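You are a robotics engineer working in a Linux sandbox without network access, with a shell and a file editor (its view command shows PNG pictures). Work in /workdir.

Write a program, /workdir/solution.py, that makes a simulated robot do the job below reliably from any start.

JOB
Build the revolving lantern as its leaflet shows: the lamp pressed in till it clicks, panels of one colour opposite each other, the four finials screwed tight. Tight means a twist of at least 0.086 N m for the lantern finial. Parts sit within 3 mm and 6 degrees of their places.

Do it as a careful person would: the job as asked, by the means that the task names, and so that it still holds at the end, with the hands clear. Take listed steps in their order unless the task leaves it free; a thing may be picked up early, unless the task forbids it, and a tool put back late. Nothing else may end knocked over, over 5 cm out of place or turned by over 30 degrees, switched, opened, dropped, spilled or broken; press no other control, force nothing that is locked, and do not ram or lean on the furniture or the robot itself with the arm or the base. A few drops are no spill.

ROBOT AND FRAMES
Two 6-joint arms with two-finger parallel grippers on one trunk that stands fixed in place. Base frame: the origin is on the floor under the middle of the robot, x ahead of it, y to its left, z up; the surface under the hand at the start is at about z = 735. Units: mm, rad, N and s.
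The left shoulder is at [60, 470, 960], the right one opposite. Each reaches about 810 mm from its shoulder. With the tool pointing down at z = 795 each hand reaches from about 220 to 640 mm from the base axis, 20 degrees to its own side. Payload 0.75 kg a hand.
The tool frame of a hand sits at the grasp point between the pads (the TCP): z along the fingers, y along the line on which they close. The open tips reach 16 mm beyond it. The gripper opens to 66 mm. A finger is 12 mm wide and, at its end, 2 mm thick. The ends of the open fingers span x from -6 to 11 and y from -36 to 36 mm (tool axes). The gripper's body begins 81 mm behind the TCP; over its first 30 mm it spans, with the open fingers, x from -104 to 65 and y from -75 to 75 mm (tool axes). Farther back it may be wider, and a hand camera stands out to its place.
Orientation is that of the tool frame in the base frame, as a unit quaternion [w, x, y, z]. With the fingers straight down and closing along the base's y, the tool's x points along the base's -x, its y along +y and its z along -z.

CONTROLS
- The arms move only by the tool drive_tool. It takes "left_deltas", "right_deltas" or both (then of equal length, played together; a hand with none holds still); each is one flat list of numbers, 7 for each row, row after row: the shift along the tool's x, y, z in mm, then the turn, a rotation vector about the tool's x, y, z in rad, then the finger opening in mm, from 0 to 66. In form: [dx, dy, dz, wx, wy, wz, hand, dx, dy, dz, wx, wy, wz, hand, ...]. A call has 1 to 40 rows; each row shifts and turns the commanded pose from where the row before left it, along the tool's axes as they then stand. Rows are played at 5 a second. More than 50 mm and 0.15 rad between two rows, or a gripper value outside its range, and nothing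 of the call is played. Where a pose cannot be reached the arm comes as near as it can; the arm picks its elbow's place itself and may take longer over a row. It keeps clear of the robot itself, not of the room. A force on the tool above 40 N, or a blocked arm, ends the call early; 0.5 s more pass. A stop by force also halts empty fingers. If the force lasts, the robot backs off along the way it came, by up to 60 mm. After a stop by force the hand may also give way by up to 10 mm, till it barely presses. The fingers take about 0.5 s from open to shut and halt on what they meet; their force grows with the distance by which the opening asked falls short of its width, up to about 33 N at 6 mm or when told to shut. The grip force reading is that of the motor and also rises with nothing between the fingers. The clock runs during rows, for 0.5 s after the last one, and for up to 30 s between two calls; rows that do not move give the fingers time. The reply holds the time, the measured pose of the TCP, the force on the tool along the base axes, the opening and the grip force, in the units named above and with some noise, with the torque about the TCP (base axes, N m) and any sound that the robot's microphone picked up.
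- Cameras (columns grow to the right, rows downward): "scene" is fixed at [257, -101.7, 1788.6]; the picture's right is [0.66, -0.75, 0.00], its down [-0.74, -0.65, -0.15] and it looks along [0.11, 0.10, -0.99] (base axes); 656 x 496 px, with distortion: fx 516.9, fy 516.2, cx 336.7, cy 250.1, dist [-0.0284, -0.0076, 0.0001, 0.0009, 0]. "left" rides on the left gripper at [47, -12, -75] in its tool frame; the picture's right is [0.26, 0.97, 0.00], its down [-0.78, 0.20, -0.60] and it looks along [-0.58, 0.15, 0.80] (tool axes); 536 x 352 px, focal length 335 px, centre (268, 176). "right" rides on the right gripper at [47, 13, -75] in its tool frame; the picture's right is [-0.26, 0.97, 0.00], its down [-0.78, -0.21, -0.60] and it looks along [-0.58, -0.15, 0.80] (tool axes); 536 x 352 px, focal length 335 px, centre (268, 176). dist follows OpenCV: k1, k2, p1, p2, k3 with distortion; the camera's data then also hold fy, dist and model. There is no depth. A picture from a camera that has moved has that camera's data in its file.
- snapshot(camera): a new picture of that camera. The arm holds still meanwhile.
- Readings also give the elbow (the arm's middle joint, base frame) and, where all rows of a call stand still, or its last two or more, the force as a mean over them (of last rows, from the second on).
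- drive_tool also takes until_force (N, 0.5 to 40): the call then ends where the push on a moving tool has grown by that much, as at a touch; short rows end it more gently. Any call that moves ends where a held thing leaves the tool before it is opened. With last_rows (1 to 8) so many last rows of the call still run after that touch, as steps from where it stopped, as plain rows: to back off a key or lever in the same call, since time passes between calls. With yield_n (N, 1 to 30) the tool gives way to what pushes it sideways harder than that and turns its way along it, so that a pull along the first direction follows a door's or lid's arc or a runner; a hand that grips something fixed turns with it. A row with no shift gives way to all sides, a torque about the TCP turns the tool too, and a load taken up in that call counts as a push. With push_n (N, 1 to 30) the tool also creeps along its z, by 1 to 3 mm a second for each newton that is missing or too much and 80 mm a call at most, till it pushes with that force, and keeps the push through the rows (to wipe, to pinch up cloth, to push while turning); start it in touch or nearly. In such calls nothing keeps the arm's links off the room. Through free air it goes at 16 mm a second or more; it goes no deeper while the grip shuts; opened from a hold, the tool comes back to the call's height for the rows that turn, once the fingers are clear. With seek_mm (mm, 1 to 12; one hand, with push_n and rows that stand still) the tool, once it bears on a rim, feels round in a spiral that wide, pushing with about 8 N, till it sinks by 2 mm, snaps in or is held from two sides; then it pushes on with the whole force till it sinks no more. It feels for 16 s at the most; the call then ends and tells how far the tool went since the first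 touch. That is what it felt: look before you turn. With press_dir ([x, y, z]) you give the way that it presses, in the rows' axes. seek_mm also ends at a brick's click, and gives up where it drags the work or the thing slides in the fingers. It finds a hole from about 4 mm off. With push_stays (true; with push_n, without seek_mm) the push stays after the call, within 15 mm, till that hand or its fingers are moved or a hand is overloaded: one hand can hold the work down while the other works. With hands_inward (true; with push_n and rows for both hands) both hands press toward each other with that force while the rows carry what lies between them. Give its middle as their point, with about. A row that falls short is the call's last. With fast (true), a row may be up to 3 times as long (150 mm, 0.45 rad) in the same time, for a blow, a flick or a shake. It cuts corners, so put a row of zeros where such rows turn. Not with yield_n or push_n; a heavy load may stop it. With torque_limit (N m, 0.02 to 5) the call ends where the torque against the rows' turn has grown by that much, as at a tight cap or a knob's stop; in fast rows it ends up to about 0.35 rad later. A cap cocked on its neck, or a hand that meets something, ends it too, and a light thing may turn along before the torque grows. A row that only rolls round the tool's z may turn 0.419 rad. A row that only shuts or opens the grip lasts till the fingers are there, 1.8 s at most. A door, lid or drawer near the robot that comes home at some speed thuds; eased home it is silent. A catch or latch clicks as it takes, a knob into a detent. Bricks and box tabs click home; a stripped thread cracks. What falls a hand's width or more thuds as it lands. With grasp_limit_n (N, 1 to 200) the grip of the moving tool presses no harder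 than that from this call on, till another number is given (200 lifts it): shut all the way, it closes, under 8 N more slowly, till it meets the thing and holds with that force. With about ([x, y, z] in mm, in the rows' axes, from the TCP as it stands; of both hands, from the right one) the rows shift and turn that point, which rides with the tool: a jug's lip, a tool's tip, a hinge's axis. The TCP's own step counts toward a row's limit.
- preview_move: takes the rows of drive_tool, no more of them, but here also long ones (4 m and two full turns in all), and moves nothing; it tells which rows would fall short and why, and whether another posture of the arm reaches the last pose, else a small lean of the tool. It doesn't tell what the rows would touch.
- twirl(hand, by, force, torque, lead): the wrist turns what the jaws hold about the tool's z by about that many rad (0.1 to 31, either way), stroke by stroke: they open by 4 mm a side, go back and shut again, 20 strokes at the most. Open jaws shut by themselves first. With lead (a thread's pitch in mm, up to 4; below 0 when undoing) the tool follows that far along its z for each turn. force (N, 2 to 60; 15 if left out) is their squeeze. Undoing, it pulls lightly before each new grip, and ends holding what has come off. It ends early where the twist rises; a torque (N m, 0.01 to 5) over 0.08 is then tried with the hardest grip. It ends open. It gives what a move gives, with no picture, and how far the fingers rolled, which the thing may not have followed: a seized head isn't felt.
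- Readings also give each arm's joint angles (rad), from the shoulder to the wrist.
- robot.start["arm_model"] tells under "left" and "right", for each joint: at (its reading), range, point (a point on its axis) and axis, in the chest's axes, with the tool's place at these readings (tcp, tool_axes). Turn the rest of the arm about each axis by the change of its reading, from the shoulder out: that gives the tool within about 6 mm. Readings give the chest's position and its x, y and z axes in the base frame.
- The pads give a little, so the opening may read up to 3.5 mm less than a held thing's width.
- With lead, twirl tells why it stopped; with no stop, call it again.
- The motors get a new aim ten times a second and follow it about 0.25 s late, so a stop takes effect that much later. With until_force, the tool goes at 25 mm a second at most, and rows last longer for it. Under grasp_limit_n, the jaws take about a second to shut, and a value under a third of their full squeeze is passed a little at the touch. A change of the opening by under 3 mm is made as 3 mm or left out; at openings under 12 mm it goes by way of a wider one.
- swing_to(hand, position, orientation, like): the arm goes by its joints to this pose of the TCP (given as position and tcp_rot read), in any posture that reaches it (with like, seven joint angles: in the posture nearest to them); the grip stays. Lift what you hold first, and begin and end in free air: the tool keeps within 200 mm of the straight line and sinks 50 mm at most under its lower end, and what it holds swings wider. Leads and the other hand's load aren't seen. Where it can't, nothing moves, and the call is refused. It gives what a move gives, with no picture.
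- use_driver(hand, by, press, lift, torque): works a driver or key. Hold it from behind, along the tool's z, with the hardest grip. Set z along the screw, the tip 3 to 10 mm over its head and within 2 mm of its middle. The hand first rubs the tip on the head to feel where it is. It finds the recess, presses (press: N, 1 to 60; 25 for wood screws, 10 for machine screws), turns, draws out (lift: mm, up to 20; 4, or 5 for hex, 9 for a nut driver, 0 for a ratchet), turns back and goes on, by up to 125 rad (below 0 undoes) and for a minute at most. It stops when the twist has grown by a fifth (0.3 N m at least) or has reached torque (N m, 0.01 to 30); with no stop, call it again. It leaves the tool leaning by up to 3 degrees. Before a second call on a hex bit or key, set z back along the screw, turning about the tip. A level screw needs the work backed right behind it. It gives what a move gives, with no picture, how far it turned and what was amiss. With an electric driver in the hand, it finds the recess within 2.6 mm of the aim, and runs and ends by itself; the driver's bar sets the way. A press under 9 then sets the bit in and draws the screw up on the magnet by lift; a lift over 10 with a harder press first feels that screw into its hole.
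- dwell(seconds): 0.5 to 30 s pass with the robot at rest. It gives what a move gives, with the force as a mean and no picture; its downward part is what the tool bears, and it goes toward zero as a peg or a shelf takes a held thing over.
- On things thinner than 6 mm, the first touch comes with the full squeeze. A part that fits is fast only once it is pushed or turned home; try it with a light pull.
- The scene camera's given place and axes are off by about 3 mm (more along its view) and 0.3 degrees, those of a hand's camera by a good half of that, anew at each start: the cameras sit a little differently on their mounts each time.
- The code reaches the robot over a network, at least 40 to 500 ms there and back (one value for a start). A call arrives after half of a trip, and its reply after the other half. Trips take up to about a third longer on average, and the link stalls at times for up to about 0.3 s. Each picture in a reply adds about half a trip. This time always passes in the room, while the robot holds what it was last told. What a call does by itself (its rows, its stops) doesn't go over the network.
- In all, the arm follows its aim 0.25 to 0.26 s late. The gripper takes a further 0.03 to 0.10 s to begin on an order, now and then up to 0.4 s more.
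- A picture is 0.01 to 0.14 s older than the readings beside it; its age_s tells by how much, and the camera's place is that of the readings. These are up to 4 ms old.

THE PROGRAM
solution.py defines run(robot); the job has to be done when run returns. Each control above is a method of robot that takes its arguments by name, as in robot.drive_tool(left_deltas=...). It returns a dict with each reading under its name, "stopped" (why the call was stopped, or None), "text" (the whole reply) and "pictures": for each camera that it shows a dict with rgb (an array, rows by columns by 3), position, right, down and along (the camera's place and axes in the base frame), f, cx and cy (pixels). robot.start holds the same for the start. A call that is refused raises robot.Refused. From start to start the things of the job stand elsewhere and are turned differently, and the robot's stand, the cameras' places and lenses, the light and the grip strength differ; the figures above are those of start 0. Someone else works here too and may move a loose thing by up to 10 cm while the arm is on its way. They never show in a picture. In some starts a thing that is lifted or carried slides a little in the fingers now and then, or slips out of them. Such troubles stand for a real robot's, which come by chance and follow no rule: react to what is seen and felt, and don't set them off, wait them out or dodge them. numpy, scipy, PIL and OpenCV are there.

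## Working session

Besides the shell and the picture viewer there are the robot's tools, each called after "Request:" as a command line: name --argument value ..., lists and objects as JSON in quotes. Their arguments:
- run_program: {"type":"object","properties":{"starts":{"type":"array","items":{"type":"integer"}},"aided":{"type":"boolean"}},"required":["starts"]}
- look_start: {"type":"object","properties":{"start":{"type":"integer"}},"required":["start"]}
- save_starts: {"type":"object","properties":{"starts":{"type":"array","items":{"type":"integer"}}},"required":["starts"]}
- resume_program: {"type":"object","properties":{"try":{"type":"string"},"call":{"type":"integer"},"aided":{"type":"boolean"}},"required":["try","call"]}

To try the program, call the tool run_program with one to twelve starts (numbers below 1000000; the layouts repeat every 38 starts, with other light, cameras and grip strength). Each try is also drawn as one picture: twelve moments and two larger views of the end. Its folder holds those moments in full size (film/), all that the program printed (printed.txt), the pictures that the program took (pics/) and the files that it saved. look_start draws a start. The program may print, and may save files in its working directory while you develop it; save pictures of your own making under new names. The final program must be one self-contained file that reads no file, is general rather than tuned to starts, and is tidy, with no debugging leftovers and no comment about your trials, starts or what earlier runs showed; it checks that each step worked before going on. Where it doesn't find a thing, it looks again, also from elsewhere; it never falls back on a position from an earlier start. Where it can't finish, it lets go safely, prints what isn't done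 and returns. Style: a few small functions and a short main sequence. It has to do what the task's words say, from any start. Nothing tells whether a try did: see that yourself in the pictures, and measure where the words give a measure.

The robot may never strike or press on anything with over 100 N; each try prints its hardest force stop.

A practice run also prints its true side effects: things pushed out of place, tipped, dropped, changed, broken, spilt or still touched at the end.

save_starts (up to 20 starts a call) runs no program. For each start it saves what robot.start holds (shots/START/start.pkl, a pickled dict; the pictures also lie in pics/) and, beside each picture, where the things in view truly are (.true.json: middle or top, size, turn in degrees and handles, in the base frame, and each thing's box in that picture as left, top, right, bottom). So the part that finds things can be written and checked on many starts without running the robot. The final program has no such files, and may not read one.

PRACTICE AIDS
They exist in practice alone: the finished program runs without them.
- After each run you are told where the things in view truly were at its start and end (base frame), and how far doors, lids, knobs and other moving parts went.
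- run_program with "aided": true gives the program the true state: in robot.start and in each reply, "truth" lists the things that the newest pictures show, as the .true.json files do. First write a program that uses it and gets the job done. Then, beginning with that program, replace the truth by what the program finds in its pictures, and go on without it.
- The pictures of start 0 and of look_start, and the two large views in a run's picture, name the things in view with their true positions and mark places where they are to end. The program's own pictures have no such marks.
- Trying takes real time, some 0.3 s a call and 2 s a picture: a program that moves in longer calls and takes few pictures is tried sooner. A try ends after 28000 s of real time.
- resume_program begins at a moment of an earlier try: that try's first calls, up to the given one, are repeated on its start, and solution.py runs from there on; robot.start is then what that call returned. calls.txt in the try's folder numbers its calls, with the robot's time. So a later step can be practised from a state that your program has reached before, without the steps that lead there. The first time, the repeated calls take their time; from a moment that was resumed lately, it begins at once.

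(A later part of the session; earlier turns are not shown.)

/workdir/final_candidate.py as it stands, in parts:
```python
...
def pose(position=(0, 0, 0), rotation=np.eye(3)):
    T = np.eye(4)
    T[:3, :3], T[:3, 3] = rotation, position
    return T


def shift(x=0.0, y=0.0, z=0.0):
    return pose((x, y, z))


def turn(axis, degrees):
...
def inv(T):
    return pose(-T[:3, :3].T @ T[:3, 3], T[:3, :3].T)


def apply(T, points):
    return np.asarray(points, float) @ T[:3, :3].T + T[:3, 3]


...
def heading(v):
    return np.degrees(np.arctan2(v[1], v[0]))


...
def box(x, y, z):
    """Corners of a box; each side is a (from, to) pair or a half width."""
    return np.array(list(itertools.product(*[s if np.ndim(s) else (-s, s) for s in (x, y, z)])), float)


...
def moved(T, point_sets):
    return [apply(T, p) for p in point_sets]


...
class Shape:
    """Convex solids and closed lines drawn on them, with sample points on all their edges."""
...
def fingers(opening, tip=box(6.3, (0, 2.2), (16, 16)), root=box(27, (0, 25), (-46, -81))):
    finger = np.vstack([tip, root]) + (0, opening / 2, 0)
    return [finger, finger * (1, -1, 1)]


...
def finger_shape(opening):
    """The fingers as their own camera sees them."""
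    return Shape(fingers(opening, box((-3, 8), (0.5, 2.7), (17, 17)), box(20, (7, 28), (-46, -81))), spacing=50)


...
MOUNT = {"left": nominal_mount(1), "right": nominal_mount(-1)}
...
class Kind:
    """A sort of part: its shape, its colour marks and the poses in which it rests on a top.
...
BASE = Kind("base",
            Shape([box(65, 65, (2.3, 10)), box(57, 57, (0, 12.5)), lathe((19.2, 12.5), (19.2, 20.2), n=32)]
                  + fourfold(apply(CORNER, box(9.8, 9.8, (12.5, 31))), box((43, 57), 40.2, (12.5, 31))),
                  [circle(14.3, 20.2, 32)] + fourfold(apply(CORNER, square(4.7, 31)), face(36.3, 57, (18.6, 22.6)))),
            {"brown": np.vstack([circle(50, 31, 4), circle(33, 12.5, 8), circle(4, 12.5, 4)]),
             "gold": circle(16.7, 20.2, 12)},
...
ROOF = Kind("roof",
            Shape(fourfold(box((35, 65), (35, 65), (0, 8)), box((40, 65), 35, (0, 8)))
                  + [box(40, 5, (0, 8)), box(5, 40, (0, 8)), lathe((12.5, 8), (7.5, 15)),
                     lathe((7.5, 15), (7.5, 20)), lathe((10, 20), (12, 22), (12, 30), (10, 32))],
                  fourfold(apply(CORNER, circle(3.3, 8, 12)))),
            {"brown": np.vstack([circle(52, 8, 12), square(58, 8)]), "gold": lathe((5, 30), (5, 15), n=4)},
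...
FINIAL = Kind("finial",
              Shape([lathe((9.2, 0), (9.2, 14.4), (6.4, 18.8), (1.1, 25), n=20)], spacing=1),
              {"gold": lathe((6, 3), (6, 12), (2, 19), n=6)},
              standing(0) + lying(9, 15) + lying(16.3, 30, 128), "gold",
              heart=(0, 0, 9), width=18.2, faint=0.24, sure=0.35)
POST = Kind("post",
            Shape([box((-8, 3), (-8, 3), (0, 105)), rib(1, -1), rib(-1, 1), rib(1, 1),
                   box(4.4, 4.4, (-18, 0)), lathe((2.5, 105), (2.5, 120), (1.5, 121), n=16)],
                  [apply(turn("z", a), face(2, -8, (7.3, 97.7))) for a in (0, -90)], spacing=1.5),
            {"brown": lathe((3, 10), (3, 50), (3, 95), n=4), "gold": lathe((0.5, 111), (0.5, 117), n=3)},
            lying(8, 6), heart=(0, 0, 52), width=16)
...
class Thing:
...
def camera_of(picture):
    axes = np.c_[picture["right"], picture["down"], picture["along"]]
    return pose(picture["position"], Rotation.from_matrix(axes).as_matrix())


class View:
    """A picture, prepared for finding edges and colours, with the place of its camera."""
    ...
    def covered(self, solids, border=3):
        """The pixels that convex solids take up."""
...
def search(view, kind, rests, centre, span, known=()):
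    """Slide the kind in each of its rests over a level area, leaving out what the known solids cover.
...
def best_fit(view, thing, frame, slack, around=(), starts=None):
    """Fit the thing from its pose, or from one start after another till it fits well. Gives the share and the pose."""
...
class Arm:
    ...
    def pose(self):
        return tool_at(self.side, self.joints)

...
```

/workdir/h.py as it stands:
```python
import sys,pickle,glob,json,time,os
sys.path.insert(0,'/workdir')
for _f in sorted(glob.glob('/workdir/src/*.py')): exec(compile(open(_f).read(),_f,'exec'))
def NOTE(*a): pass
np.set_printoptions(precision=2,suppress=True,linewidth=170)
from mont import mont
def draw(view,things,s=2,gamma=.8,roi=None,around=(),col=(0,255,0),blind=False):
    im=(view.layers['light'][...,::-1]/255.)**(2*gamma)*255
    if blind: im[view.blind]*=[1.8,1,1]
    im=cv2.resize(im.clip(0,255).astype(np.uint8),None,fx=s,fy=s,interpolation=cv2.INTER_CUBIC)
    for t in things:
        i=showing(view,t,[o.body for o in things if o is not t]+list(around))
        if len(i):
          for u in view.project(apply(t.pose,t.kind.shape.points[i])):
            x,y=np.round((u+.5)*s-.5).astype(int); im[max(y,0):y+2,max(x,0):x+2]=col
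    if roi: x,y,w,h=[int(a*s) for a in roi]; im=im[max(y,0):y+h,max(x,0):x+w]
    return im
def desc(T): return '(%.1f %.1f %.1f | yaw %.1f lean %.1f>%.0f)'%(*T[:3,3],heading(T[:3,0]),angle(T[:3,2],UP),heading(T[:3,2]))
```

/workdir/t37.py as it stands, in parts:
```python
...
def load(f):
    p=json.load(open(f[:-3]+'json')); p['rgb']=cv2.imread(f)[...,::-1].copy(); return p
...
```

```bash
cd /workdir && cat src/d_parts.py; sed -n 1,140p src/i_handle.py; cat t48.py
```

```text
# ---------------------------------------------------------------- the kit

TABLE_Z, BOARD_Z = 735.0, 744.0
BOARD = box((-74, 546), (-369, 180), (-9, 0))
POST_HOLDERS = [shift(0, 50 * k, 20) @ turn("z", -90) for k in range(4)]
PANEL_HOLDERS = [shift(102.5 + 48 * k, 90.2, 0) @ turn("z", 90) for k in range(4)]
LEAFLET = np.array([(x, y, z) for y in (-315, 125) for x, z in ((340, 0), (546, 0), (546, 260), (480, 260))], float)
CORNER = shift(50, 50)
FULL_SQUEEZE = 200.0
TABLE = Shape([box((200, 1000), 900, (-60, 0))], spacing=500), shift(z=TABLE_Z)


def lying(height, step, lean=90):
    return [shift(z=height) @ turn("z", a) @ turn("y", lean) for a in range(0, 360, step)]


def standing(*yaws):
    return [turn("z", a) for a in yaws]


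def rib(x, y):
    """The corner of a post that stands beside its grooves, which flare at the top."""
    return np.vstack([box((2.99 if x > y else g, 8), (2.99 if y > x else g, 8), z) * (x, y, 1)
                      for g, z in ((2.1, (0, 101)), (3.5, (105, 105)))])


@dataclass(eq=False)
class Kind:
    """A sort of part: its shape, its colour marks and the poses in which it rests on a top.

    `layer` is where its edges show, `heart` and `width` where and how wide it is pinched. Of its edges the
    share `faint` has to be found when it rests and `sure` when it is held; with `good` no better fit is sought.
    """
    name: str
    shape: Shape
    marks: dict
    rests: list
    layer: str = "light"
    heart: tuple = (0, 0, 0)
    width: float = 0.0
    squeeze: float = FULL_SQUEEZE
    faint: float = 0.33
    sure: float = 0.39
    good: float = 0.78


BASE = Kind("base",
            Shape([box(65, 65, (2.3, 10)), box(57, 57, (0, 12.5)), lathe((19.2, 12.5), (19.2, 20.2), n=32)]
                  + fourfold(apply(CORNER, box(9.8, 9.8, (12.5, 31))), box((43, 57), 40.2, (12.5, 31))),
                  [circle(14.3, 20.2, 32)] + fourfold(apply(CORNER, square(4.7, 31)), face(36.3, 57, (18.6, 22.6)))),
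            {"brown": np.vstack([circle(50, 31, 4), circle(33, 12.5, 8), circle(4, 12.5, 4)]),
             "gold": circle(16.7, 20.2, 12)},
            standing(*range(0, 90, 4)), heart=(0, 0, 22), width=14)
ROOF = Kind("roof",
            Shape(fourfold(box((35, 65), (35, 65), (0, 8)), box((40, 65), 35, (0, 8)))
                  + [box(40, 5, (0, 8)), box(5, 40, (0, 8)), lathe((12.5, 8), (7.5, 15)),
                     lathe((7.5, 15), (7.5, 20)), lathe((10, 20), (12, 22), (12, 30), (10, 32))],
                  fourfold(apply(CORNER, circle(3.3, 8, 12)))),
            {"brown": np.vstack([circle(52, 8, 12), square(58, 8)]), "gold": lathe((5, 30), (5, 15), n=4)},
            standing(*range(0, 90, 4)), heart=(0, 0, 25), width=24)
DRUM = Kind("drum",
            Shape([lathe((26.7, 0), (26.7, 61.5), n=48), lathe((5.8, 61), (5.8, 68))],
                  [circle(2.4, 68, 16)] + [circle(26.7, z, 48) for z in (4.5, 9.1, 53.2, 56.4)]),
            {"gilt": lathe((13, 62), (21, 62), n=12)},
            standing(0), heart=(0, 0, 48), width=54, squeeze=6)
LAMP = Kind("lamp",
            Shape([lathe((13, 0), (14, 1), (14, 36), (13, 37)), lathe((7, 37), (9, 47), (2.7, 60.5), n=16),
                   lathe((1.35, 60.5), (1.35, 93), (0.3, 97), n=12), lathe((4.7, 83.5), (4.7, 86.5), n=16)],
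                  spacing=1.5),
            {"white": lathe((7, 7), (7, 18), (7, 30), n=4), "gold": lathe((2, 45), (2, 52), n=4)},
            standing(0) + lying(14, 8), heart=(0, 0, 22), width=28)
FINIAL = Kind("finial",
              Shape([lathe((9.2, 0), (9.2, 14.4), (6.4, 18.8), (1.1, 25), n=20)], spacing=1),
              {"gold": lathe((6, 3), (6, 12), (2, 19), n=6)},
              standing(0) + lying(9, 15) + lying(16.3, 30, 128), "gold",
              heart=(0, 0, 9), width=18.2, faint=0.24, sure=0.35)
POST = Kind("post",
            Shape([box((-8, 3), (-8, 3), (0, 105)), rib(1, -1), rib(-1, 1), rib(1, 1),
                   box(4.4, 4.4, (-18, 0)), lathe((2.5, 105), (2.5, 120), (1.5, 121), n=16)],
                  [apply(turn("z", a), face(2, -8, (7.3, 97.7))) for a in (0, -90)], spacing=1.5),
            {"brown": lathe((3, 10), (3, 50), (3, 95), n=4), "gold": lathe((0.5, 111), (0.5, 117), n=3)},
            lying(8, 6), heart=(0, 0, 52), width=16)
PANEL = Kind("panel",
             Shape([box(46.5, 1.5, (0, 103))], [face(39.6, y, (6.9, 96)) for y in (-1.5, 1.5)]),
             {"vivid": np.vstack([box(x, (0, 0), (15, 88))[[0, 1, 4, 5]] for x in (10, 32)])},
             [T @ turn("z", 90) for T in lying(1.5, 6)[:30]], heart=(0, 0, 51.5), width=3, sure=0.6, good=0.87)
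HOLDERS = [box(16, (50 * k - 16, 50 * k + 16), (0, 20)) for k in range(4)]
HOLDERS += [apply(T, box(55, 6.5, (0, 17.5))) for T in PANEL_HOLDERS]
RACKED = [(POST, T) for T in POST_HOLDERS[::-1]] + [(PANEL, T) for T in PANEL_HOLDERS]
BENCH = Kind("work board", Shape([BOARD, LEAFLET] + HOLDERS, spacing=5), {}, [])
TOWER = Shape([box(65, 65, (0, 170))], spacing=5)
RACKS = Kind("racks",
             Shape([BOARD] + HOLDERS + [apply(T, box(8, 8, (0, 105))) for T in POST_HOLDERS]
                   + [apply(T, PANEL.shape.corners) for T in PANEL_HOLDERS], spacing=5),
             {"brown": np.vstack([apply(T, POST.marks["brown"]) for T in POST_HOLDERS]),
              "vivid": np.vstack([apply(T, PANEL.marks["vivid"]) for T in PANEL_HOLDERS]),
              "wood": np.array([(x, y, 0) for x in (-66, 150, 300) for y in (-361, -200, 172)], float)},
             standing(*np.arange(-8, 8.1, 1)))


def distance_apart(kind, A, B):
    """How far the farthest corner of a kind moves between two poses."""
    return np.linalg.norm(apply(A, kind.shape.corners) - apply(B, kind.shape.corners), axis=1).max()


@dataclass(eq=False)
class Thing:
    kind: Kind
    pose: np.ndarray
    seat: np.ndarray = None
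    red: bool = False
    astray: bool = False

    @property
    def body(self):
        return self.kind.shape, self.pose

    @property
    def heart(self):
        return apply(self.pose, self.kind.heart)

    @property
    def solids(self):
        return moved(self.pose, self.kind.shape.solids)

    @property
    def upright(self):
        return angle(self.pose[:3, 2], UP) < 25

    @property
    def likenesses(self):
        """Its pose and, for a finial, the pose end for end, which looks much the same."""
        return [self.pose] + [self.pose @ shift(z=24) @ turn("y", 180)] * (self.kind is FINIAL)


# ---------------------------------------------------------------- taking things up and putting them down

@dataclass
class Grasp:
    arm: Arm
    tool: np.ndarray
    grip: np.ndarray
    width: float
    opening: int


def pinches(thing):
    """(point, bearing of the fingers' faces or None for any, width, cost) for the places to pinch a thing."""
    kind, along = thing.kind, thing.pose[:3, 2]
    if kind is BASE:
        walls = [thing.pose @ turn("z", a) for a in (0, 90, 180, 270)]
        return [(apply(T, (s, 50, 22)), heading(T[:3, 0]), kind.width, abs(s) / 30)
                for T in walls for s in (0, -18, 18)]
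    if thing.upright and kind is POST:
        return [(apply(thing.pose, (0, 0, z)), heading(thing.pose[:3, k]), kind.width, abs(z - 48) / 40)
                for k in (0, 1) for z in (48, 56)]
    if thing.upright and kind is PANEL:
        return [(apply(thing.pose, (side * s, 0, z)), heading(thing.pose[:3, 0]), kind.width, s / 8)
                for s, z in ((1, 56), (12, 60), (23, 90), (34, 55), (34, 75)) for side in (-1, 1)]
    if thing.upright:
        return [(thing.heart, None, kind.width, 0)]
    places = [(0, 0, kind.width)] + [(-4, 2, kind.width)] * (kind is FINIAL)
    places += [(-12, 0, 28), (9, 0, 28), (26, 0, 18), (47, 0, 3), (63, 0, 9)] * (kind is LAMP)
    return [(thing.heart + s * along + up * UP, heading(along), width, abs(s) / 15 + up) for s, up, width in places]


def postures(shop, thing, arm, tilts, skews, rolls):
    """(cost, pinch frame, the same without its skew, width, opening) for ways to take the thing, plainest first."""
    options = []
    for point, facing, width, cost in pinches(thing):
        ways = [(b, 0) for b in range(0, 360, 15)] if facing is None else \
            itertools.product((facing, facing + 180), skews)
        for (bearing, skew), tilt, roll in itertools.product(ways, tilts, rolls):
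            frame = pointing(point, bearing + skew, tilt, roll)
            q = arm.solve(frame @ shift(z=-10))
            if q is not None:
                effort = cost + abs(skew) / 20 + abs(tilt) / 45 + abs(roll) / 12 + strain(q) + shop.whim()
                opening = min(66, round(width + 13 + abs(skew) / 5))
                options.append((effort, frame, pointing(point, bearing, tilt, roll), width, opening))
    return sorted(options, key=lambda o: o[0])


def grasps(shop, thing, arm, tilts, skews=(0,), rolls=(0,), obstacles=None, backs=(6, 13)):
    """The grasps that the arm can reach by a free approach, the plainest first.

    The TCP stays back from the pinched point by the first of `backs` that fits, or by what keeps the tips off the top.
    """
    obstacles = obstacles or shop.obstacles(thing)
    for _, frame, straight, width, opening in postures(shop, thing, arm, tilts, skews, rolls):
        tips = apply(frame, box(6.3, opening / 2 + 2.2, (16, 16)))
        short = (shop.top_at(tips + circle(5, 0, 4)[:, None]) + 2 - tips[:, 2]).max() / -frame[2, 2]
        for back in np.maximum(short, backs) if short < 14.5 else ():
            if fits(arm, [frame @ shift(z=-back - d) for d in (0, 23, 46, 70)], opening, obstacles, thing):
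                yield Grasp(arm, frame @ shift(z=-back), inv(straight @ shift(z=-back)) @ thing.pose, width, opening)
                break


def fits(arm, poses, opening, obstacles, thing=None):
    """Whether the arm reaches each pose with its gripper clear; only its tips may come close to a top or the thing."""
    gripper = gripper_shape(arm.side, opening)
    return all(arm.solve(T, 0.01) is not None for T in poses) and all(
        clearance(gripper, T, obstacles[2:], 5) > 4 and clearance(gripper, T, obstacles[:2], 5) > 1.2
        and (thing is None or clearance(gripper, T, [thing.body], 5) > 1) for T in poses)


def site(shop):
    """Where the lantern is built: on the board, close to the right arm and in view of the left."""
    y = max(BOARD[0, 1] + 78, -215 - shop.bench.pose[1, 3])
    return pose(apply(shop.bench.pose, (max(BOARD[0, 0] + 78, 335 - shop.bench.pose[0, 3]), y, 0)),
                shop.bench.pose[:3, :3])


def landings(shop, thing, grasp, attitude, short=0):
    """(cost, pose) for the free, level places where the grasp can set the thing down, the handiest first.

    The poses lie `short` mm above the top.
    """
    arm, kind, obstacles, options = grasp.arm, thing.kind, shop.obstacles(thing), []
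    spots = apply(shop.bench.pose, [(x, y, 0) for x in range(-50, 300, 25) for y in range(-720, 120, 25)])
    spots[:, 2] = shop.top_at(spots)
    obstacles += [(TOWER, site(shop))] * (arm is shop.right)
    around = obstacles[2:]
    for shape, at in around:
        spots = spots[shape.depth(apply(inv(at), spots + 8 * UP)) > 38]
    outward = (spots - SHOULDER["right"]) * (1, 1, 0)
    far = np.linalg.norm(outward, axis=1)
    for yaw in range(0, 360, 15):
        T = turn("z", yaw) @ attitude
        T = shift(*-apply(T, kind.heart)[:2], short - apply(T, kind.shape.corners)[:, 2].min()) @ T
        foot = spots[:, None] + apply(T, kind.shape.corners[::5]) + unit(apply(T, kind.shape.corners[::5])) * 12
        level = (np.ptp(shop.top_at(foot), axis=1) == 0) & (apply(inv(shop.bench.pose), foot)[..., 0].min(1) > -76)
        wrist = apply(T @ inv(grasp.grip), (0, 0, -HAND)) + spots - SHOULDER[arm.side]
        cost = np.abs(far - 370) / 70 + np.abs(spots[:, 1] + 480) / 200
        if T[2, 2] < 0.5:
            cost += np.abs(unit(outward) @ T[:3, 2] - np.where(far < 440, 1, -1))
        options += [(c, pose(s) @ T) for c, s, w in zip(cost[level], spots[level], wrist[level]) if w @ w < 592 ** 2]
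    for cost, T in sorted(options, key=lambda o: o[0]):
        tool = T @ inv(grasp.grip)
        q = arm.solve(tool, 0.02)
        way = [tool, shift(z=45) @ tool, tool @ shift(z=-35), tool @ shift(z=-70)]
        if q is not None and strain(q) < 0.9 and clearance(kind.shape, T, around) > 26 \
                and clearance(kind.shape, shift(z=12) @ T, obstacles[1:2]) > 11 \
                and fits(arm, way, grasp.opening, obstacles):
            yield cost, T


def raising_grasps(shop, thing, obstacles=None):
    """Grasps of a lying thing at half a right angle, from its top end, so that it can be set on its foot."""
    backs = (12,) if thing.kind is FINIAL else (6, 13)
    for grasp in grasps(shop, thing, shop.right, (45, -45), obstacles=obstacles, backs=backs):
        tips = apply(inv(grasp.grip), box(6.3, 0, (16, 16)))
        if abs(angle(grasp.tool[:3, 2], -thing.pose[:3, 2]) - 45) < 9 and grasp.width == thing.kind.width \
                and tips[:, 2].min() > 1.2:
            yield grasp


def plan_standing_up(shop, thing):
    for grasp in raising_grasps(shop, thing):
        for _, goal in landings(shop, thing, grasp, np.eye(4)):
            return grasp, goal
    return None


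def any_grasps(shop, thing):
    """Grasps by either hand: first from a coarse choice of attitudes, then from a fine one."""
    widest, backs = 90 if thing.kind is FINIAL else 45, (13,) if thing.pose[2, 2] < -0.9 else (6, 13)
    coarse = ((0, 15, -15, 30, -30, 45, -45, 53, -52, 60),
              (0, 10, -10, 20, -20, 32, -32, 45, -45, 60, -60, 75, -75, 90), (0, 12, -12, 24, -24))
    fine = (range(-58, 63, 4), range(-87, 88, 6), range(-32, 33, 8))
    for (tilts, skews, rolls), arm in itertools.product((coarse, fine), (shop.right, shop.left)):
        skews = [skew for skew in skews if abs(skew) <= widest]
        yield from itertools.islice(grasps(shop, thing, arm, tilts, skews, rolls, backs=backs), 20)

from t37 import *
P=sorted(glob.glob('runs/044_start71/pics/*right.png'))
T=None
for f in P:
    p=load(f); tool=camera_of(p)@inv(MOUNT['right']); v=View(p,camera_of(p),[(finger_shape(14),tool)])
    v.blind|=v.covered(moved(tool,fingers(14,root=box(27,(4,32),(-46,-50)))),2)
    if T is None:
        starts=[tool@inv(pointing((0,50,z),b))for z in (30,34,38) for b in (0,180)]
    else: starts=[tool@T]
    res=[best_fit(v,Thing(BASE,s),tool,(4,2,4,3,3,3)) for s in starts]
    fo,B=max(res,key=lambda r:r[0]); T=inv(tool)@B
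    print(f[-13:],round(fo,2),'tip in base',apply(inv(T),(0,0,16)).round(1),'lean',round(angle(T[:3,2],-UP),1))
```

```bash
cd /workdir && cat t37.py | head -30; cat > t49.py <<'EOF'
from t37 import *
R='runs/042_start62/pics/'
seats=[turn("z", a) @ shift(50, 50, 31) @ turn("z", 180) for a in (0, 90, 180, 270)]
parts=[(BASE,np.eye(4))]+[(POST,s) for s in seats]+[(ROOF,shift(z=136))]
shape=Shape([s for k,T in parts for s in moved(T,k.shape.solids)],[l for k,T in parts for l in moved(T,k.shape.lines)])
marks={c:apply(shift(z=136),p) for c,p in ROOF.marks.items()}
LK=Kind('lantern',shape,marks,BASE.rests,heart=BASE.heart)
def own(f):
    p=load(R+f); tool=camera_of(p)@inv(MOUNT['right']); v=View(p,camera_of(p),[(finger_shape(17),tool)])
    v.blind|=v.covered(moved(tool,fingers(17,root=box(27,(4,32),(-46,-50)))),2); return v,tool
def side(f):
    p=load(R+f); tool=camera_of(p)@inv(MOUNT['left']); v=View(p,camera_of(p),[(finger_shape(66),tool)])
    v.blind|=v.covered(moved(tool,fingers(66,root=box(27,(4,32),(-46,-50)))),2); return v,tool
for f in ('957_right.png','960_right.png','965_right.png'):
    v,tool=own(f); print(f,desc(tool))
p=load(R+'943_right.png'); v=View(p,camera_of(p))
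hits=search(v,LK,LK.rests,np.array([335,-215,744.]),120)[:3]
res=[best_fit(v,Thing(LK,T),pose(T[:3,3]),(5,5,8,3,3,4)) for _,T in hits]
for r in res: print(r[0],desc(r[1]))
pickle.dump(max(res,key=lambda r:r[0])[1],open('t49.pkl','wb'))
EOF
python t49.py
```

```text
from rig import *
import h,multiprocessing as mp
h.NOTE=lambda *a:None
def load(f):
    p=json.load(open(f[:-3]+'json')); p['rgb']=cv2.imread(f)[...,::-1].copy(); return p
def pics(r): return [f for f in sorted(glob.glob(r+'/pics/*.png'),key=lambda s:int(os.path.basename(s).split('_')[0])) if not os.path.basename(f).startswith('000')]
def job(a):
    r,first=a; P=pics(r)[first:first+13]; shop=Workshop(R0); out=[]
    class R:
        start=R0.start
        def snapshot(s,camera): f=P.pop(0); assert camera in f,(camera,f); return {'pictures':{camera:load(f)}}
    shop.robot=shop.left.robot=shop.right.robot=R()
    def sv():
        p=shop.robot.snapshot('scene')['pictures']['scene']; return View(p,camera_of(p))
    shop.scene_view=sv; h.find_racks_and_base(shop)
    base=shop.base; rough=base.pose; S=[]; fs=[]
    def r_(*a,**k):
        res=h_ref(*a,**k); fs.append(res[0][0]); return res
    h_ref=h.refine; h.refine=r_
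    idx=[]
    for arm in shop.arms:
        arm.width=66
        for i in range(6):
            s=h.sight_base(shop,arm) if NEW else h.sight_base(arm,base); idx.append(len(S) if s else None)
            if s: S.append(s); base.pose,m=h.fit_arms(shop,S,rough)
    h.refine=h_ref
    return '%s %2d '%(r[-7:],first)+' '.join('%.2f/%s'%(f,'  - ' if i is None else '%4.1f'%m[i]) for f,i in zip(fs,idx))
import inspect
NEW='shop' in inspect.signature(h.sight_base).parameters
if __name__=='__main__':
957_right.png (342.9 -168.6 944.1 | yaw -84.0 lean 175.7>-76)
960_right.png (345.1 -168.4 921.4 | yaw -83.6 lean 175.7>-83)
965_right.png (344.2 -168.4 912.6 | yaw -83.5 lean 176.2>-77)
0.615064365589986 (400.7 -226.4 741.4 | yaw 3.0 lean 1.3>130)
0.6196981277854414 (398.2 -228.0 741.3 | yaw 3.3 lean 1.7>84)
0.6357275131666176 (400.0 -229.3 741.7 | yaw 93.4 lean 2.3>105)
```

```bash
cd /workdir && cat > t50.py <<'EOF'
exec(open('t49.py').read().split("for f in ('957")[0])
L0=shift(398,-226,744)@turn('z',3)
ims=[]
for fo,fs in (('957_right.png','958_left.png'),('960_right.png','961_left.png'),('965_right.png','966_left.png')):
    v,tool=own(fo); s,lt=side(fs)
    hits=search(s,LK,LK.rests,np.array([398,-226,744.]),60)[:4]
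    res=[best_fit(s,Thing(LK,T),pose(T[:3,3]),(8,8,8,3,3,4)) for _,T in hits]
    f,L=max(res,key=lambda r:r[0]); L=L@turn('z',-90*round(heading(L[:3,0])/90))
    res=[best_fit(v,Thing(LK,L0@shift(x,y,0)),pose(L0[:3,3]),(5,5,3,1,1,2)) for x in (-6,0,6) for y in (-6,0,6)]
    f2,L2=max(res,key=lambda r:r[0])
    print(fs,'lantern side',round(f,2),desc(L),'own',round(f2,2),desc(L2), 'tool in lantern',apply(inv(L2),tool[:3,3]))
    fin=[]
    for z in (142,146,150,154,158,162,166,170,174,178,182,186):
        T=L@shift(-50,50,z); fo_,Tf=best_fit(s,Thing(FINIAL,T),T,(2,.1,2,2,2,1),starts=[T])
        fin.append((round(fo_,2),apply(inv(L),Tf[:3,3]).round(1)))
    print('   ',[(a,tuple(b)) for a,b in fin if a>.3])
    best=max(fin,key=lambda r:r[0])
    ims.append(draw(s,[Thing(FINIAL,L@shift(*best[1])),Thing(LK,L)],3,roi=(200,60,150,150)))
cv2.imwrite('m.png',np.hstack(ims))
EOF
python t50.py 2>&1 | sed 's/np.float64//g'
```

```text
958_left.png lantern side 0.65 (385.5 -211.7 735.3 | yaw -1.5 lean 4.0>-148) own 0.63 (400.7 -223.9 746.3 | yaw 4.3 lean 3.1>103) tool in lantern [-51.88  48.66 201.2 ]
    [((0.31), ((-51.8), (50.0), (149.9))), ((0.33), ((-51.9), (50.0), (150.1))), ((0.32), ((-52.0), (50.0), (150.4))), ((0.32), ((-52.0), (50.0), (174.5))), ((0.4), ((-52.1), (50.0), (177.1))), ((0.43), ((-50.7), (50.0), (183.8))), ((0.54), ((-50.4), (50.0), (184.6))), ((0.57), ((-50.4), (50.0), (184.8)))]
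961_left.png lantern side 0.32 (362.7 -170.9 745.2 | yaw 24.4 lean 1.0>-150) own 0.59 (400.3 -222.6 746.2 | yaw 4.5 lean 3.1>105) tool in lantern [-49.11  48.91 178.52]
    []
966_left.png lantern side 0.33 (367.6 -180.3 744.8 | yaw -9.1 lean 4.5>-88) own 0.59 (399.8 -221.8 746.2 | yaw 4.6 lean 3.0>105) tool in lantern [-49.68  48.94 169.59]
    [((0.41), ((-51.6), (50.0), (147.4))), ((0.4), ((-51.7), (50.0), (147.5))), ((0.41), ((-51.8), (50.0), (147.8))), ((0.35), ((-49.0), (50.0), (152.1)))]
```

View /workdir/m.png

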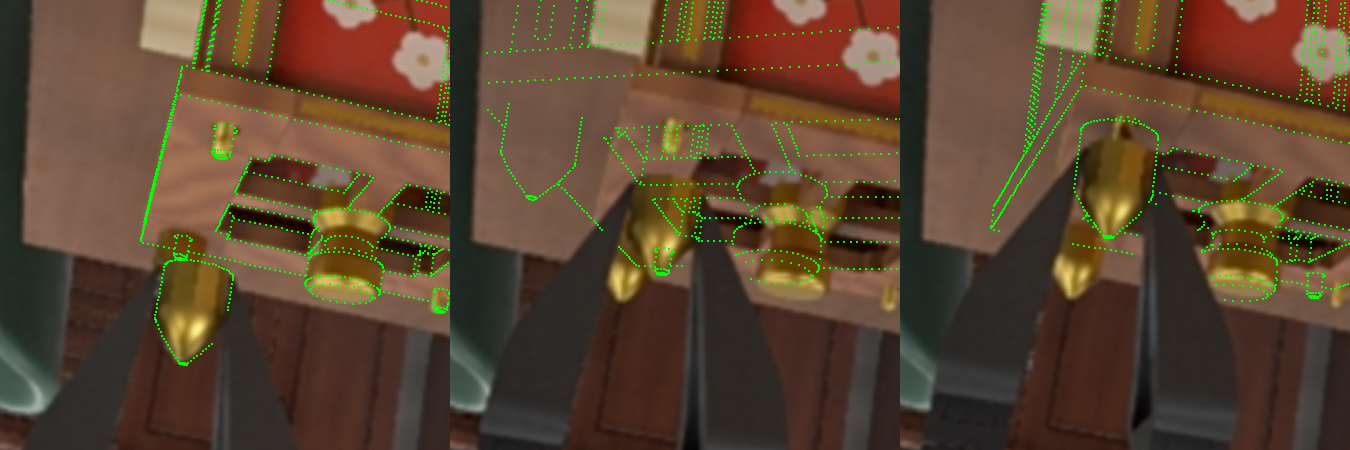

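```bash
cd /workdir && cat > t50.py <<'EOF'
exec(open('t49.py').read().split("for f in ('957")[0])
L=None
ims=[]
for fo,fs in (('957_right.png','958_left.png'),('960_right.png','961_left.png'),('965_right.png','966_left.png')):
    v,tool=own(fo); s,lt=side(fs)
    if L is None:
        hits=search(s,LK,LK.rests,np.array([398,-226,744.]),60)[:4]
        res=[best_fit(s,Thing(LK,T),pose(T[:3,3]),(8,8,8,3,3,4)) for _,T in hits]
        f,L=max(res,key=lambda r:r[0]); L=L@turn('z',-90*round(heading(L[:3,0])/90))
    f,L=best_fit(s,Thing(LK,L),pose(L[:3,3]),(2,2,2,1,1,1))
    print(fs,'lantern side',round(f,2),desc(L))
    fin=[]
    for z in (142,146,150,154,158,162,166,170,174,178,182,186):
        T=L@shift(-50,50,z); fo_,Tf=best_fit(s,Thing(FINIAL,T),T,(2,.1,2,2,2,1),starts=[T])
        fin.append((round(fo_,2),apply(inv(L),Tf[:3,3]).round(1)))
    print('   ',[(a,tuple(b)) for a,b in fin if a>.3])
    best=max(fin,key=lambda r:r[0])
    ims.append(draw(s,[Thing(FINIAL,L@shift(*best[1])),Thing(LK,L)],3,roi=(200,60,150,150)))
    fin=[]
    for z in (6,10,14,18,22):
        T=tool@shift(z=z)@turn('y',180); fo_,Tf=best_fit(v,Thing(FINIAL,T),tool,(2,1,2,1,3,1),starts=[T])
        fin.append((round(fo_,2),tuple(apply(inv(tool),Tf[:3,3]).round(1))))
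    print('   own',fin)
cv2.imwrite('m.png',np.hstack(ims))
EOF
python t50.py 2>&1 | sed 's/np.float64//g'
```

```text
958_left.png lantern side 0.66 (385.6 -212.0 735.2 | yaw -1.6 lean 4.0>-148)
    [((0.31), ((-51.9), (50.0), (150.0))), ((0.32), ((-51.9), (50.0), (150.2))), ((0.33), ((-52.0), (50.0), (150.4))), ((0.31), ((-52.0), (50.0), (174.6))), ((0.41), ((-52.1), (50.0), (177.1))), ((0.49), ((-51.1), (50.0), (183.2))), ((0.53), ((-50.4), (50.0), (184.7))), ((0.55), ((-50.4), (50.0), (184.9)))]
   own [((0.34), ((0.2), (-0.6), (9.2))), ((0.31), ((-0.1), (-0.7), (10.2))), ((0.63), ((0.2), (-0.4), (20.5))), ((0.6), ((0.3), (-0.5), (20.8))), ((0.61), ((-0.1), (-0.6), (21.6)))]
961_left.png lantern side 0.64 (385.7 -212.0 735.2 | yaw -1.5 lean 4.0>-149)
    [((0.38), ((-48.0), (50.0), (156.0))), ((0.37), ((-48.0), (50.0), (156.4))), ((0.73), ((-48.0), (50.0), (161.2))), ((0.74), ((-48.0), (50.0), (161.5))), ((0.79), ((-48.0), (50.0), (161.7))), ((0.66), ((-48.0), (50.0), (162.3)))]
   own [((0.26), ((0.5), (-0.5), (8.5))), ((0.24), ((-0.0), (-0.6), (10.0))), ((0.54), ((0.4), (-0.4), (20.5))), ((0.63), ((0.1), (-0.5), (21.0))), ((0.64), ((-0.2), (-0.5), (21.7)))]
966_left.png lantern side 0.61 (386.0 -212.0 734.7 | yaw -1.6 lean 4.0>-149)
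    [((0.37), ((-49.0), (50.0), (146.4))), ((0.83), ((-48.9), (50.0), (152.7))), ((0.79), ((-49.0), (50.0), (152.9))), ((0.83), ((-49.0), (50.0), (153.1))), ((0.81), ((-49.0), (50.0), (153.3))), ((0.31), ((-48.8), (50.0), (162.0))), ((0.47), ((-54.6), (50.0), (168.3)))]
   own [((0.23), ((0.8), (-0.4), (7.4))), ((0.26), ((-0.3), (-0.6), (9.9))), ((0.66), ((0.2), (-0.4), (20.5))), ((0.59), ((0.2), (-0.5), (21.0))), ((0.64), ((-0.1), (-0.5), (21.8)))]
```

View /workdir/m.png

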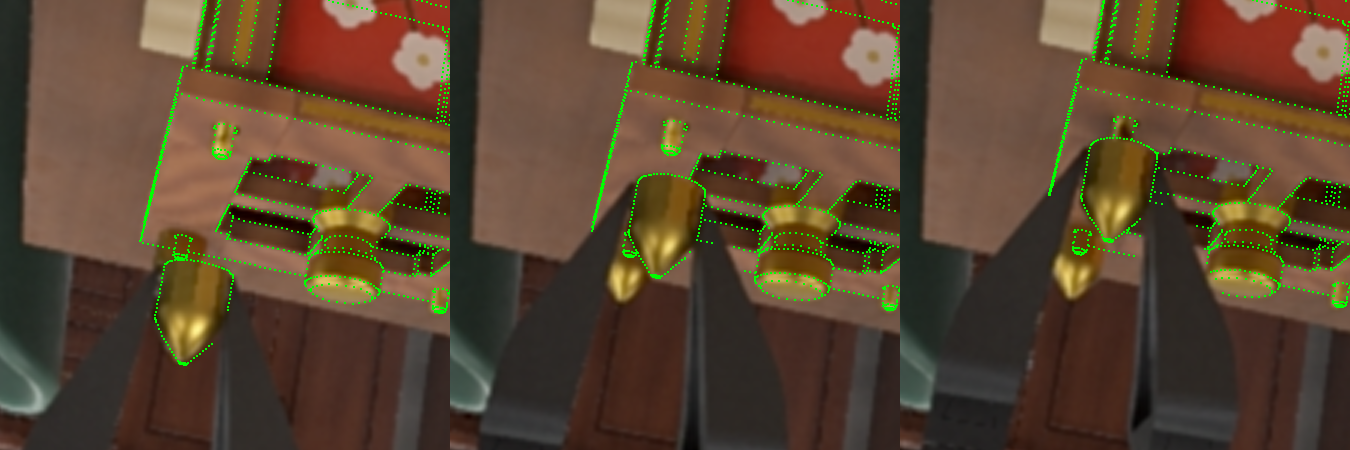

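```bash
cd /workdir && cat src/h_survey.py | sed -n 1,80p; cat rig.py; sed -n 40,60p src/g_world.py; ls runs/042_start62/pics | sort -n | head -24 | tr '\n' ' '
```

```text
# ---------------------------------------------------------------- getting to know the place

UNSURE = 0.25


def find_racks_and_base(shop):
    """Find the racks and the base with the scene camera."""
    shop.scene_shift = np.zeros(3)
    view = shop.scene_view()
    racks = Thing(RACKS, search(view, RACKS, RACKS.rests, np.array([370, 40, BOARD_Z]), (110, 130))[0][1])
    refine([view], [(racks, pose(racks.heart), (9, 9, 0.3, 0.1, 0.1, 3))], reaches=(3, 2, 2, 1.5))
    shop.bench = Thing(BENCH, racks.pose)
    shop.things = [Thing(kind, racks.pose @ T) for kind, T in RACKED]
    hits = search(view, BASE, BASE.rests, np.array([500, -60, BOARD_Z]), (220, 340), shop.known())
    shop.things.append(Thing(BASE, hits[0][1]))


def varied_viewpoints(shop, arm, point, count):
    """Postures that look at a point and differ as much as they can."""
    obstacles = shop.obstacles()
    options = [q for d in (230, 340) for q in shop.viewpoints(arm, point, d, (-25, 0, 25))]
    options = [q for q in options if abs(q[3]) < 1.2 and tool_at(arm.side, q)[2, 3] > 870
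               and shop.room(arm, q, obstacles, 66) >= 30]
    if not options:
        raise Trouble("no view of the base")
    chosen = [min(options, key=lambda q: np.abs(q[3::2]).sum() + shop.whim())]
    while len(chosen) < count:
        chosen.append(max(options, key=lambda q: min(np.linalg.norm((q - c) * (1, 1, 1, 1, 1, 0.5)) for c in chosen)))
    return sorted(chosen, key=lambda q: q[5])


def sight_base(arm, base):
    """One measurement for the calibration, or None."""
    view = arm.view()
    rests = [turn("z", heading(base.pose[:3, 0]) + a) for a in range(-12, 13, 3)]
    seen = Thing(BASE, search(view, BASE, rests, base.pose[:3, 3], 70)[0][1])
    found, weights = refine([view], [(seen, pose(seen.pose[:3, 3]), (30, 30, 30, 8, 8, 8))],
                            reaches=(9, 8, 7, 6, 5, 4, 4, 3, 3, 2, 2, 1.5, 1.5, 1.5))
    spread = np.linalg.inv(weights) + np.diag([0.2] * 3 + [0.002] * 3) ** 2
    whiten = np.linalg.cholesky(np.linalg.inv(spread)).T
    return (arm, arm.read, inv(view.camera) @ seen.pose, view.camera, whiten) if found[0] > 0.4 else None


def fit_arms(shop, sightings, rough):
    """Set the joint offsets and camera mounts that explain the sightings. Gives the base's pose and the misses."""
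    spread = np.r_[10, 10, 0.5, np.radians([0.1, 0.1, 2]),
                   np.tile(np.r_[np.radians([1.5, 1, 1, 3, 3, 3]), 2, 2, 2, np.radians([0.2] * 3)], 2)]

    def misses(x):
        x = x * spread
        for arm, values in zip(shop.arms, x[6:].reshape(2, 12)):
            arm.offsets, arm.mount = values[:6], nudged(MOUNT[arm.side], values[6:])
        return np.array([whiten @ gap(camera @ seen, camera @ inv(tool_at(arm.side, read + arm.offsets) @ arm.mount)
                                      @ nudged(rough, x[:6])) for arm, read, seen, camera, whiten in sightings])

    x = least_squares(lambda x: np.r_[misses(x).ravel(), x], np.zeros(30), loss="soft_l1", f_scale=2.5).x
    return nudged(rough, x[:6] * spread[:6]), np.linalg.norm(misses(x), axis=1)


def calibrate(shop):
    """Learn from views of the base where the hands truly are; a view that the others belie is left out."""
    base, sightings, misses = shop.base, [], []
    rough = base.pose
    for arm in shop.arms:
        for q in varied_viewpoints(shop, arm, base.heart, 6):
            q = np.clip(q, LOWEST + arm.offsets + 0.03, HIGHEST + arm.offsets - 0.03)
            shop.travel(arm, tool_at(arm.side, q), rest=1)
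            sightings += filter(None, [sight_base(arm, base)])
            if sightings:
                base.pose, misses = fit_arms(shop, sightings, rough)
        shop.park(arm)
    while len(sightings) > 10 and max(misses) > 7:
        del sightings[np.argmax(misses)]
        base.pose, misses = fit_arms(shop, sightings, rough)
    if any(sum(s[0] is arm and miss < 7 for s, miss in zip(sightings, misses)) < 5 for arm in shop.arms):
        raise Trouble("the views of the base disagree")
    shop.scene_shift = base.pose[:3, 3] - rough[:3, 3]
    for thing in shop.resting(base) + [shop.bench]:
"""dev harness: logging robot, state save/restore"""
import sys; sys.path.insert(0,'/workdir')
import h
from h import *
class Log:
    def __init__(s,robot): s.r=robot; s.start=robot.start; s.Refused=robot.Refused; s.n=0; s.t=robot.start.get('time_s',0); s.npic=0; s.truth=None
    def __getattr__(s,name):
        def call(**k):
            r=getattr(s.r,name)(**k); s.n+=1; s.t=r.get('time_s',s.t)
            if r.get('truth'): s.truth=r['truth']
            extra={a:b for a,b in r.items() if not a.startswith(('left','right','chest')) and a not in('text','pictures','time_s','truth','stops so far') and not a.startswith('stopped in') and b}
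            if extra: say('  >>',name,extra)
            open('replies.txt','a').write('#%d %s %s\n%s\n'%(s.n,name,{a:(b if 'deltas' not in a else len(b)//7) for a,b in k.items()},r['text']))
            return r
        return call
LOG=None; VIEWS=[]
def say(*a): print('[%d %.0fs]'%(LOG.n,LOG.t),*a,file=open('log.txt','a'))
_vi=View.__init__
def _init(self,picture,camera,hand=()):
    _vi(self,picture,camera,hand); self.picture=picture; self.no=LOG.n if LOG else 0
View.__init__=_init
def pack(shop): return dict(n=LOG.n,newest=shop.things.index(shop.newest) if shop.newest else None,things=[(t.kind.name,t.pose,{k:v for k,v in vars(t).items() if k not in('kind','pose')}) for t in shop.things],bench=None if shop.bench is None else shop.bench.pose,shift=shop.scene_shift,fix=shop.side_fix,
    arms=[dict(offsets=a.offsets,mount=a.mount,opening=a.opening,held=shop.things.index(a.held) if a.held else None,grip=a.grip,aim=a.aim,read=a.read,width=a.width) for a in shop.arms])
KINDS={k.name:k for k in (BASE,ROOF,DRUM,LAMP,FINIAL,POST,PANEL,BENCH,RACKS)}
def unpack(shop,d):
    shop.things=[Thing(KINDS[n],T) for n,T,_ in d['things']]; shop.bench=Thing(BENCH,d['bench']); shop.scene_shift=d['shift']; shop.side_fix=d.get('fix',np.eye(4))
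    for t,e in zip(shop.things,d['things']): vars(t).update(e[2])
    if d.get('newest') is not None: shop.newest=shop.things[d['newest']]
    for a,e in zip(shop.arms,d['arms']): vars(a).update(e); a.held=None if e['held'] is None else shop.things[e['held']]
def save(shop,tag): pickle.dump(pack(shop),open('state_%s.pkl'%tag,'wb')); say('SAVED',tag)
SHOP=[None]
h.NOTE=lambda *a: say('NOTE',*[x*[1,1,1,57.3,57.3,57.3] if np.shape(x)==(6,) else x for x in a],SHOP[0].right.reply['right_contact_force'])
def keep(view,tag,things=(),around=()):
    if LOG is None: return
    os.makedirs('v',exist_ok=True); name='v/%04d_%s'%(view.no,tag)
    pickle.dump(dict(picture={k:v for k,v in view.picture.items() if k!='rgb'},png=cv2.imencode('.jpg',view.picture['rgb'],[1,97,cv2.IMWRITE_JPEG_SAMPLING_FACTOR,cv2.IMWRITE_JPEG_SAMPLING_FACTOR_444])[1],camera=view.camera,hand=[(round(2*np.abs(s.corners[:,1]).min()-1),T) for s,T in view.hand],state=pack(SHOP[0]),things=[(t.kind.name,t.pose) for t in things]),open(name+'.pkl','wb'))
class R0: start=pickle.load(open('/workdir/shots/0/start.pkl','rb'))
def loadview(f):
    d=pickle.load(open(f,'rb')); d['picture']['rgb']=cv2.imdecode(d['png'],1)
    v=View(d['picture'],d['camera'],[(finger_shape(w),T) for w,T in d['hand']])
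    for s,T in v.hand: v.blind|=v.covered(moved(T,fingers(d['hand'][0][0],root=box(27,(4,32),(-46,-50)))),2)
    shop=Workshop(R0)
    if d['state']['bench'] is not None: unpack(shop,d['state'])
    things=[Thing(frame_of(shop)[0].kind if n=='lantern' else KINDS[n],T) for n,T in d['things']]
    return v,shop,things
_refine=h.refine
def refine_(views,free,around=(),*a,**k):
    before=[t.pose for t,_,_ in free]; r=_refine(views,free,around,*a,**k)
    if LOG and sys._getframe(1).f_code.co_name!='best_fit':
        for v in views: keep(v,free[0][0].kind.name.replace(' ',''),[t for t,_,_ in free],around)
        say('  fit v%s'%[v.no for v in views],'; '.join('%s %.2f %s d%s'%(t.kind.name,q,desc(t.pose),(inv(F)[:3,:3]@(t.heart-apply(b,t.kind.heart))).round(1)) for (t,F,_),q,b in zip(free,r[0],before)))
    return r
h.refine=refine_
_bf=h.best_fit
def bf(view,thing,frame,slack,around=(),starts=None):
    f,T=_bf(view,thing,frame,slack,around,starts)
    if LOG and 'measure' not in (sys._getframe(1).f_code.co_name,sys._getframe(2).f_code.co_name): keep(view,'b'+thing.kind.name,[Thing(thing.kind,T)]); say('  fit v%d %s %.2f %s d%s'%(view.no,thing.kind.name,f,desc(T),(apply(T,thing.kind.heart)-thing.heart).round(1)))
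    return f,T
h.best_fit=bf
_search=h.search
def search_(view,kind,*a,**k):
    r=_search(view,kind,*a,**k)
    if LOG:
        say('  search v%d'%view.no,kind.name,' '.join('%.2f'%s for s,_ in r[:4]),desc(r[0][1]))
        if r[0][0]<.55 or view.size[0]>600: keep(view,'s'+kind.name,[Thing(kind,r[0][1])])
    return r
h.search=search_
def begin(robot,state=None,n=0):
    global LOG
    LOG=Log(robot); LOG.n=n; shop=Workshop(LOG); SHOP[0]=shop
    if state: unpack(shop,pickle.load(open(glob.glob('/workdir/runs/%03d_*/state_%s.pkl'%state)[0],'rb')))
    return shop
def of(shop,kind): return [t for t in shop.things if t.kind is kind]

import functools,traceback
def brief(x):
    if isinstance(x,Thing): return x.kind.name+str(x.heart.round(0))
    if isinstance(x,Arm): return x.side
    if isinstance(x,Grasp): return 'G(%s %s tilt%.0f w%.0f)'%(x.arm.side,x.tool[:3,3].round(1),angle(x.tool[:3,2],-UP),x.width)
    if isinstance(x,np.ndarray) and x.shape==(4,4): return desc(x)
    if isinstance(x,(tuple,list)) and len(x)>=3: return '..'
    if isinstance(x,(tuple,list)): return '('+', '.join(map(brief,x))+')'
    if isinstance(x,Workshop): return ''
    return str(x)[:60]
def trace(*names):
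    for name in names:
        def w(f,name=name):
            @functools.wraps(f)
            def g(*a,**k):
                say('>',name,*map(brief,a),*['%s=%s'%(n,brief(v)) for n,v in k.items()]); t0=time.process_time()
                try: r=f(*a,**k)
                except Trouble as e: say('!',name,e); raise
                say('<',name,brief(r),*['%s w%.1f f%.0f'%(x.side,x.width,x.reply[x.side+'_gripper_force']) for x in a if isinstance(x,Arm)],'cpu%.0f'%(time.process_time()-t0)); return r
            return g
        setattr(h,name,w(getattr(h,name)))

def drive(robot,resume=None,until=99):
    """resume=(run,start,step index)"""
    global LOG
    shop=begin(robot); k=0
    if resume:
        d=pickle.load(open('/workdir/runs/%03d_start%d/state_%d.pkl'%resume,'rb')); unpack(shop,d); LOG.n=d['n']; k=resume[2]
    trace('pick','next_move','plan_base_move','plan_passing')
    f=h.fit_arms
    def fa(*a):
        r=f(*a); FA[:]=[desc(r[0]),r[1].round(1)]; return r
    h.fit_arms=fa
    try:
        while k<min(until,len(STEPS)):
            say('=== STEP',k,STEPS[k][0],'cpu',round(time.process_time()))
            ok=attempt(shop,STEPS[k][1])
            if k==0: say('cal',*FA,[np.degrees(a.offsets).round(1) for a in shop.arms],[(t.kind.name,t.heart.round()) for t in shop.things[8:]])
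            if not ok: say('FAILED',STEPS[k][0]); break
            k+=1; save(shop,k)
        if until>50: leave(shop); say('DONE' if k>=len(STEPS) else 'LEFT')
    except Exception:
        say('CRASH',traceback.format_exc())
FA=[]
        return [t for t in self.things if t.seat is not None]

    def mount(self, thing, seat):
        thing.seat, thing.pose, self.newest = seat, self.base.pose @ seat, thing

    def move_lantern(self, T):
        for thing in self.mounted():
            thing.pose = T @ thing.seat

    def top_at(self, points):
        """Height of the board or the table under points."""
        p = apply(inv(self.bench.pose), points)[..., :2]
        return np.where(((p > BOARD.min(0)[:2]) & (p < BOARD.max(0)[:2])).all(-1), BOARD_Z, TABLE_Z)

    def obstacles(self, *but):
        return [TABLE, self.bench.body, PLATFORM] + [t.body for t in self.resting(*but)]

    # -- moving

    def room(self, arm, q, obstacles, opening=None):
        return min(clearance(shape, at, obstacles) for shape, at in arm.bodies(q, opening))
000_left.json 000_left.png 000_right.json 000_right.png 000_scene.json 000_scene.png 004_scene.json 004_scene.png 007_left.json 007_left.png 009_left.json 009_left.png 011_left.json 011_left.png 014_left.json 014_left.png 016_left.json 016_left.png 018_left.json 018_left.png 024_right.json 024_right.png 027_right.json 027_right.png 
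```

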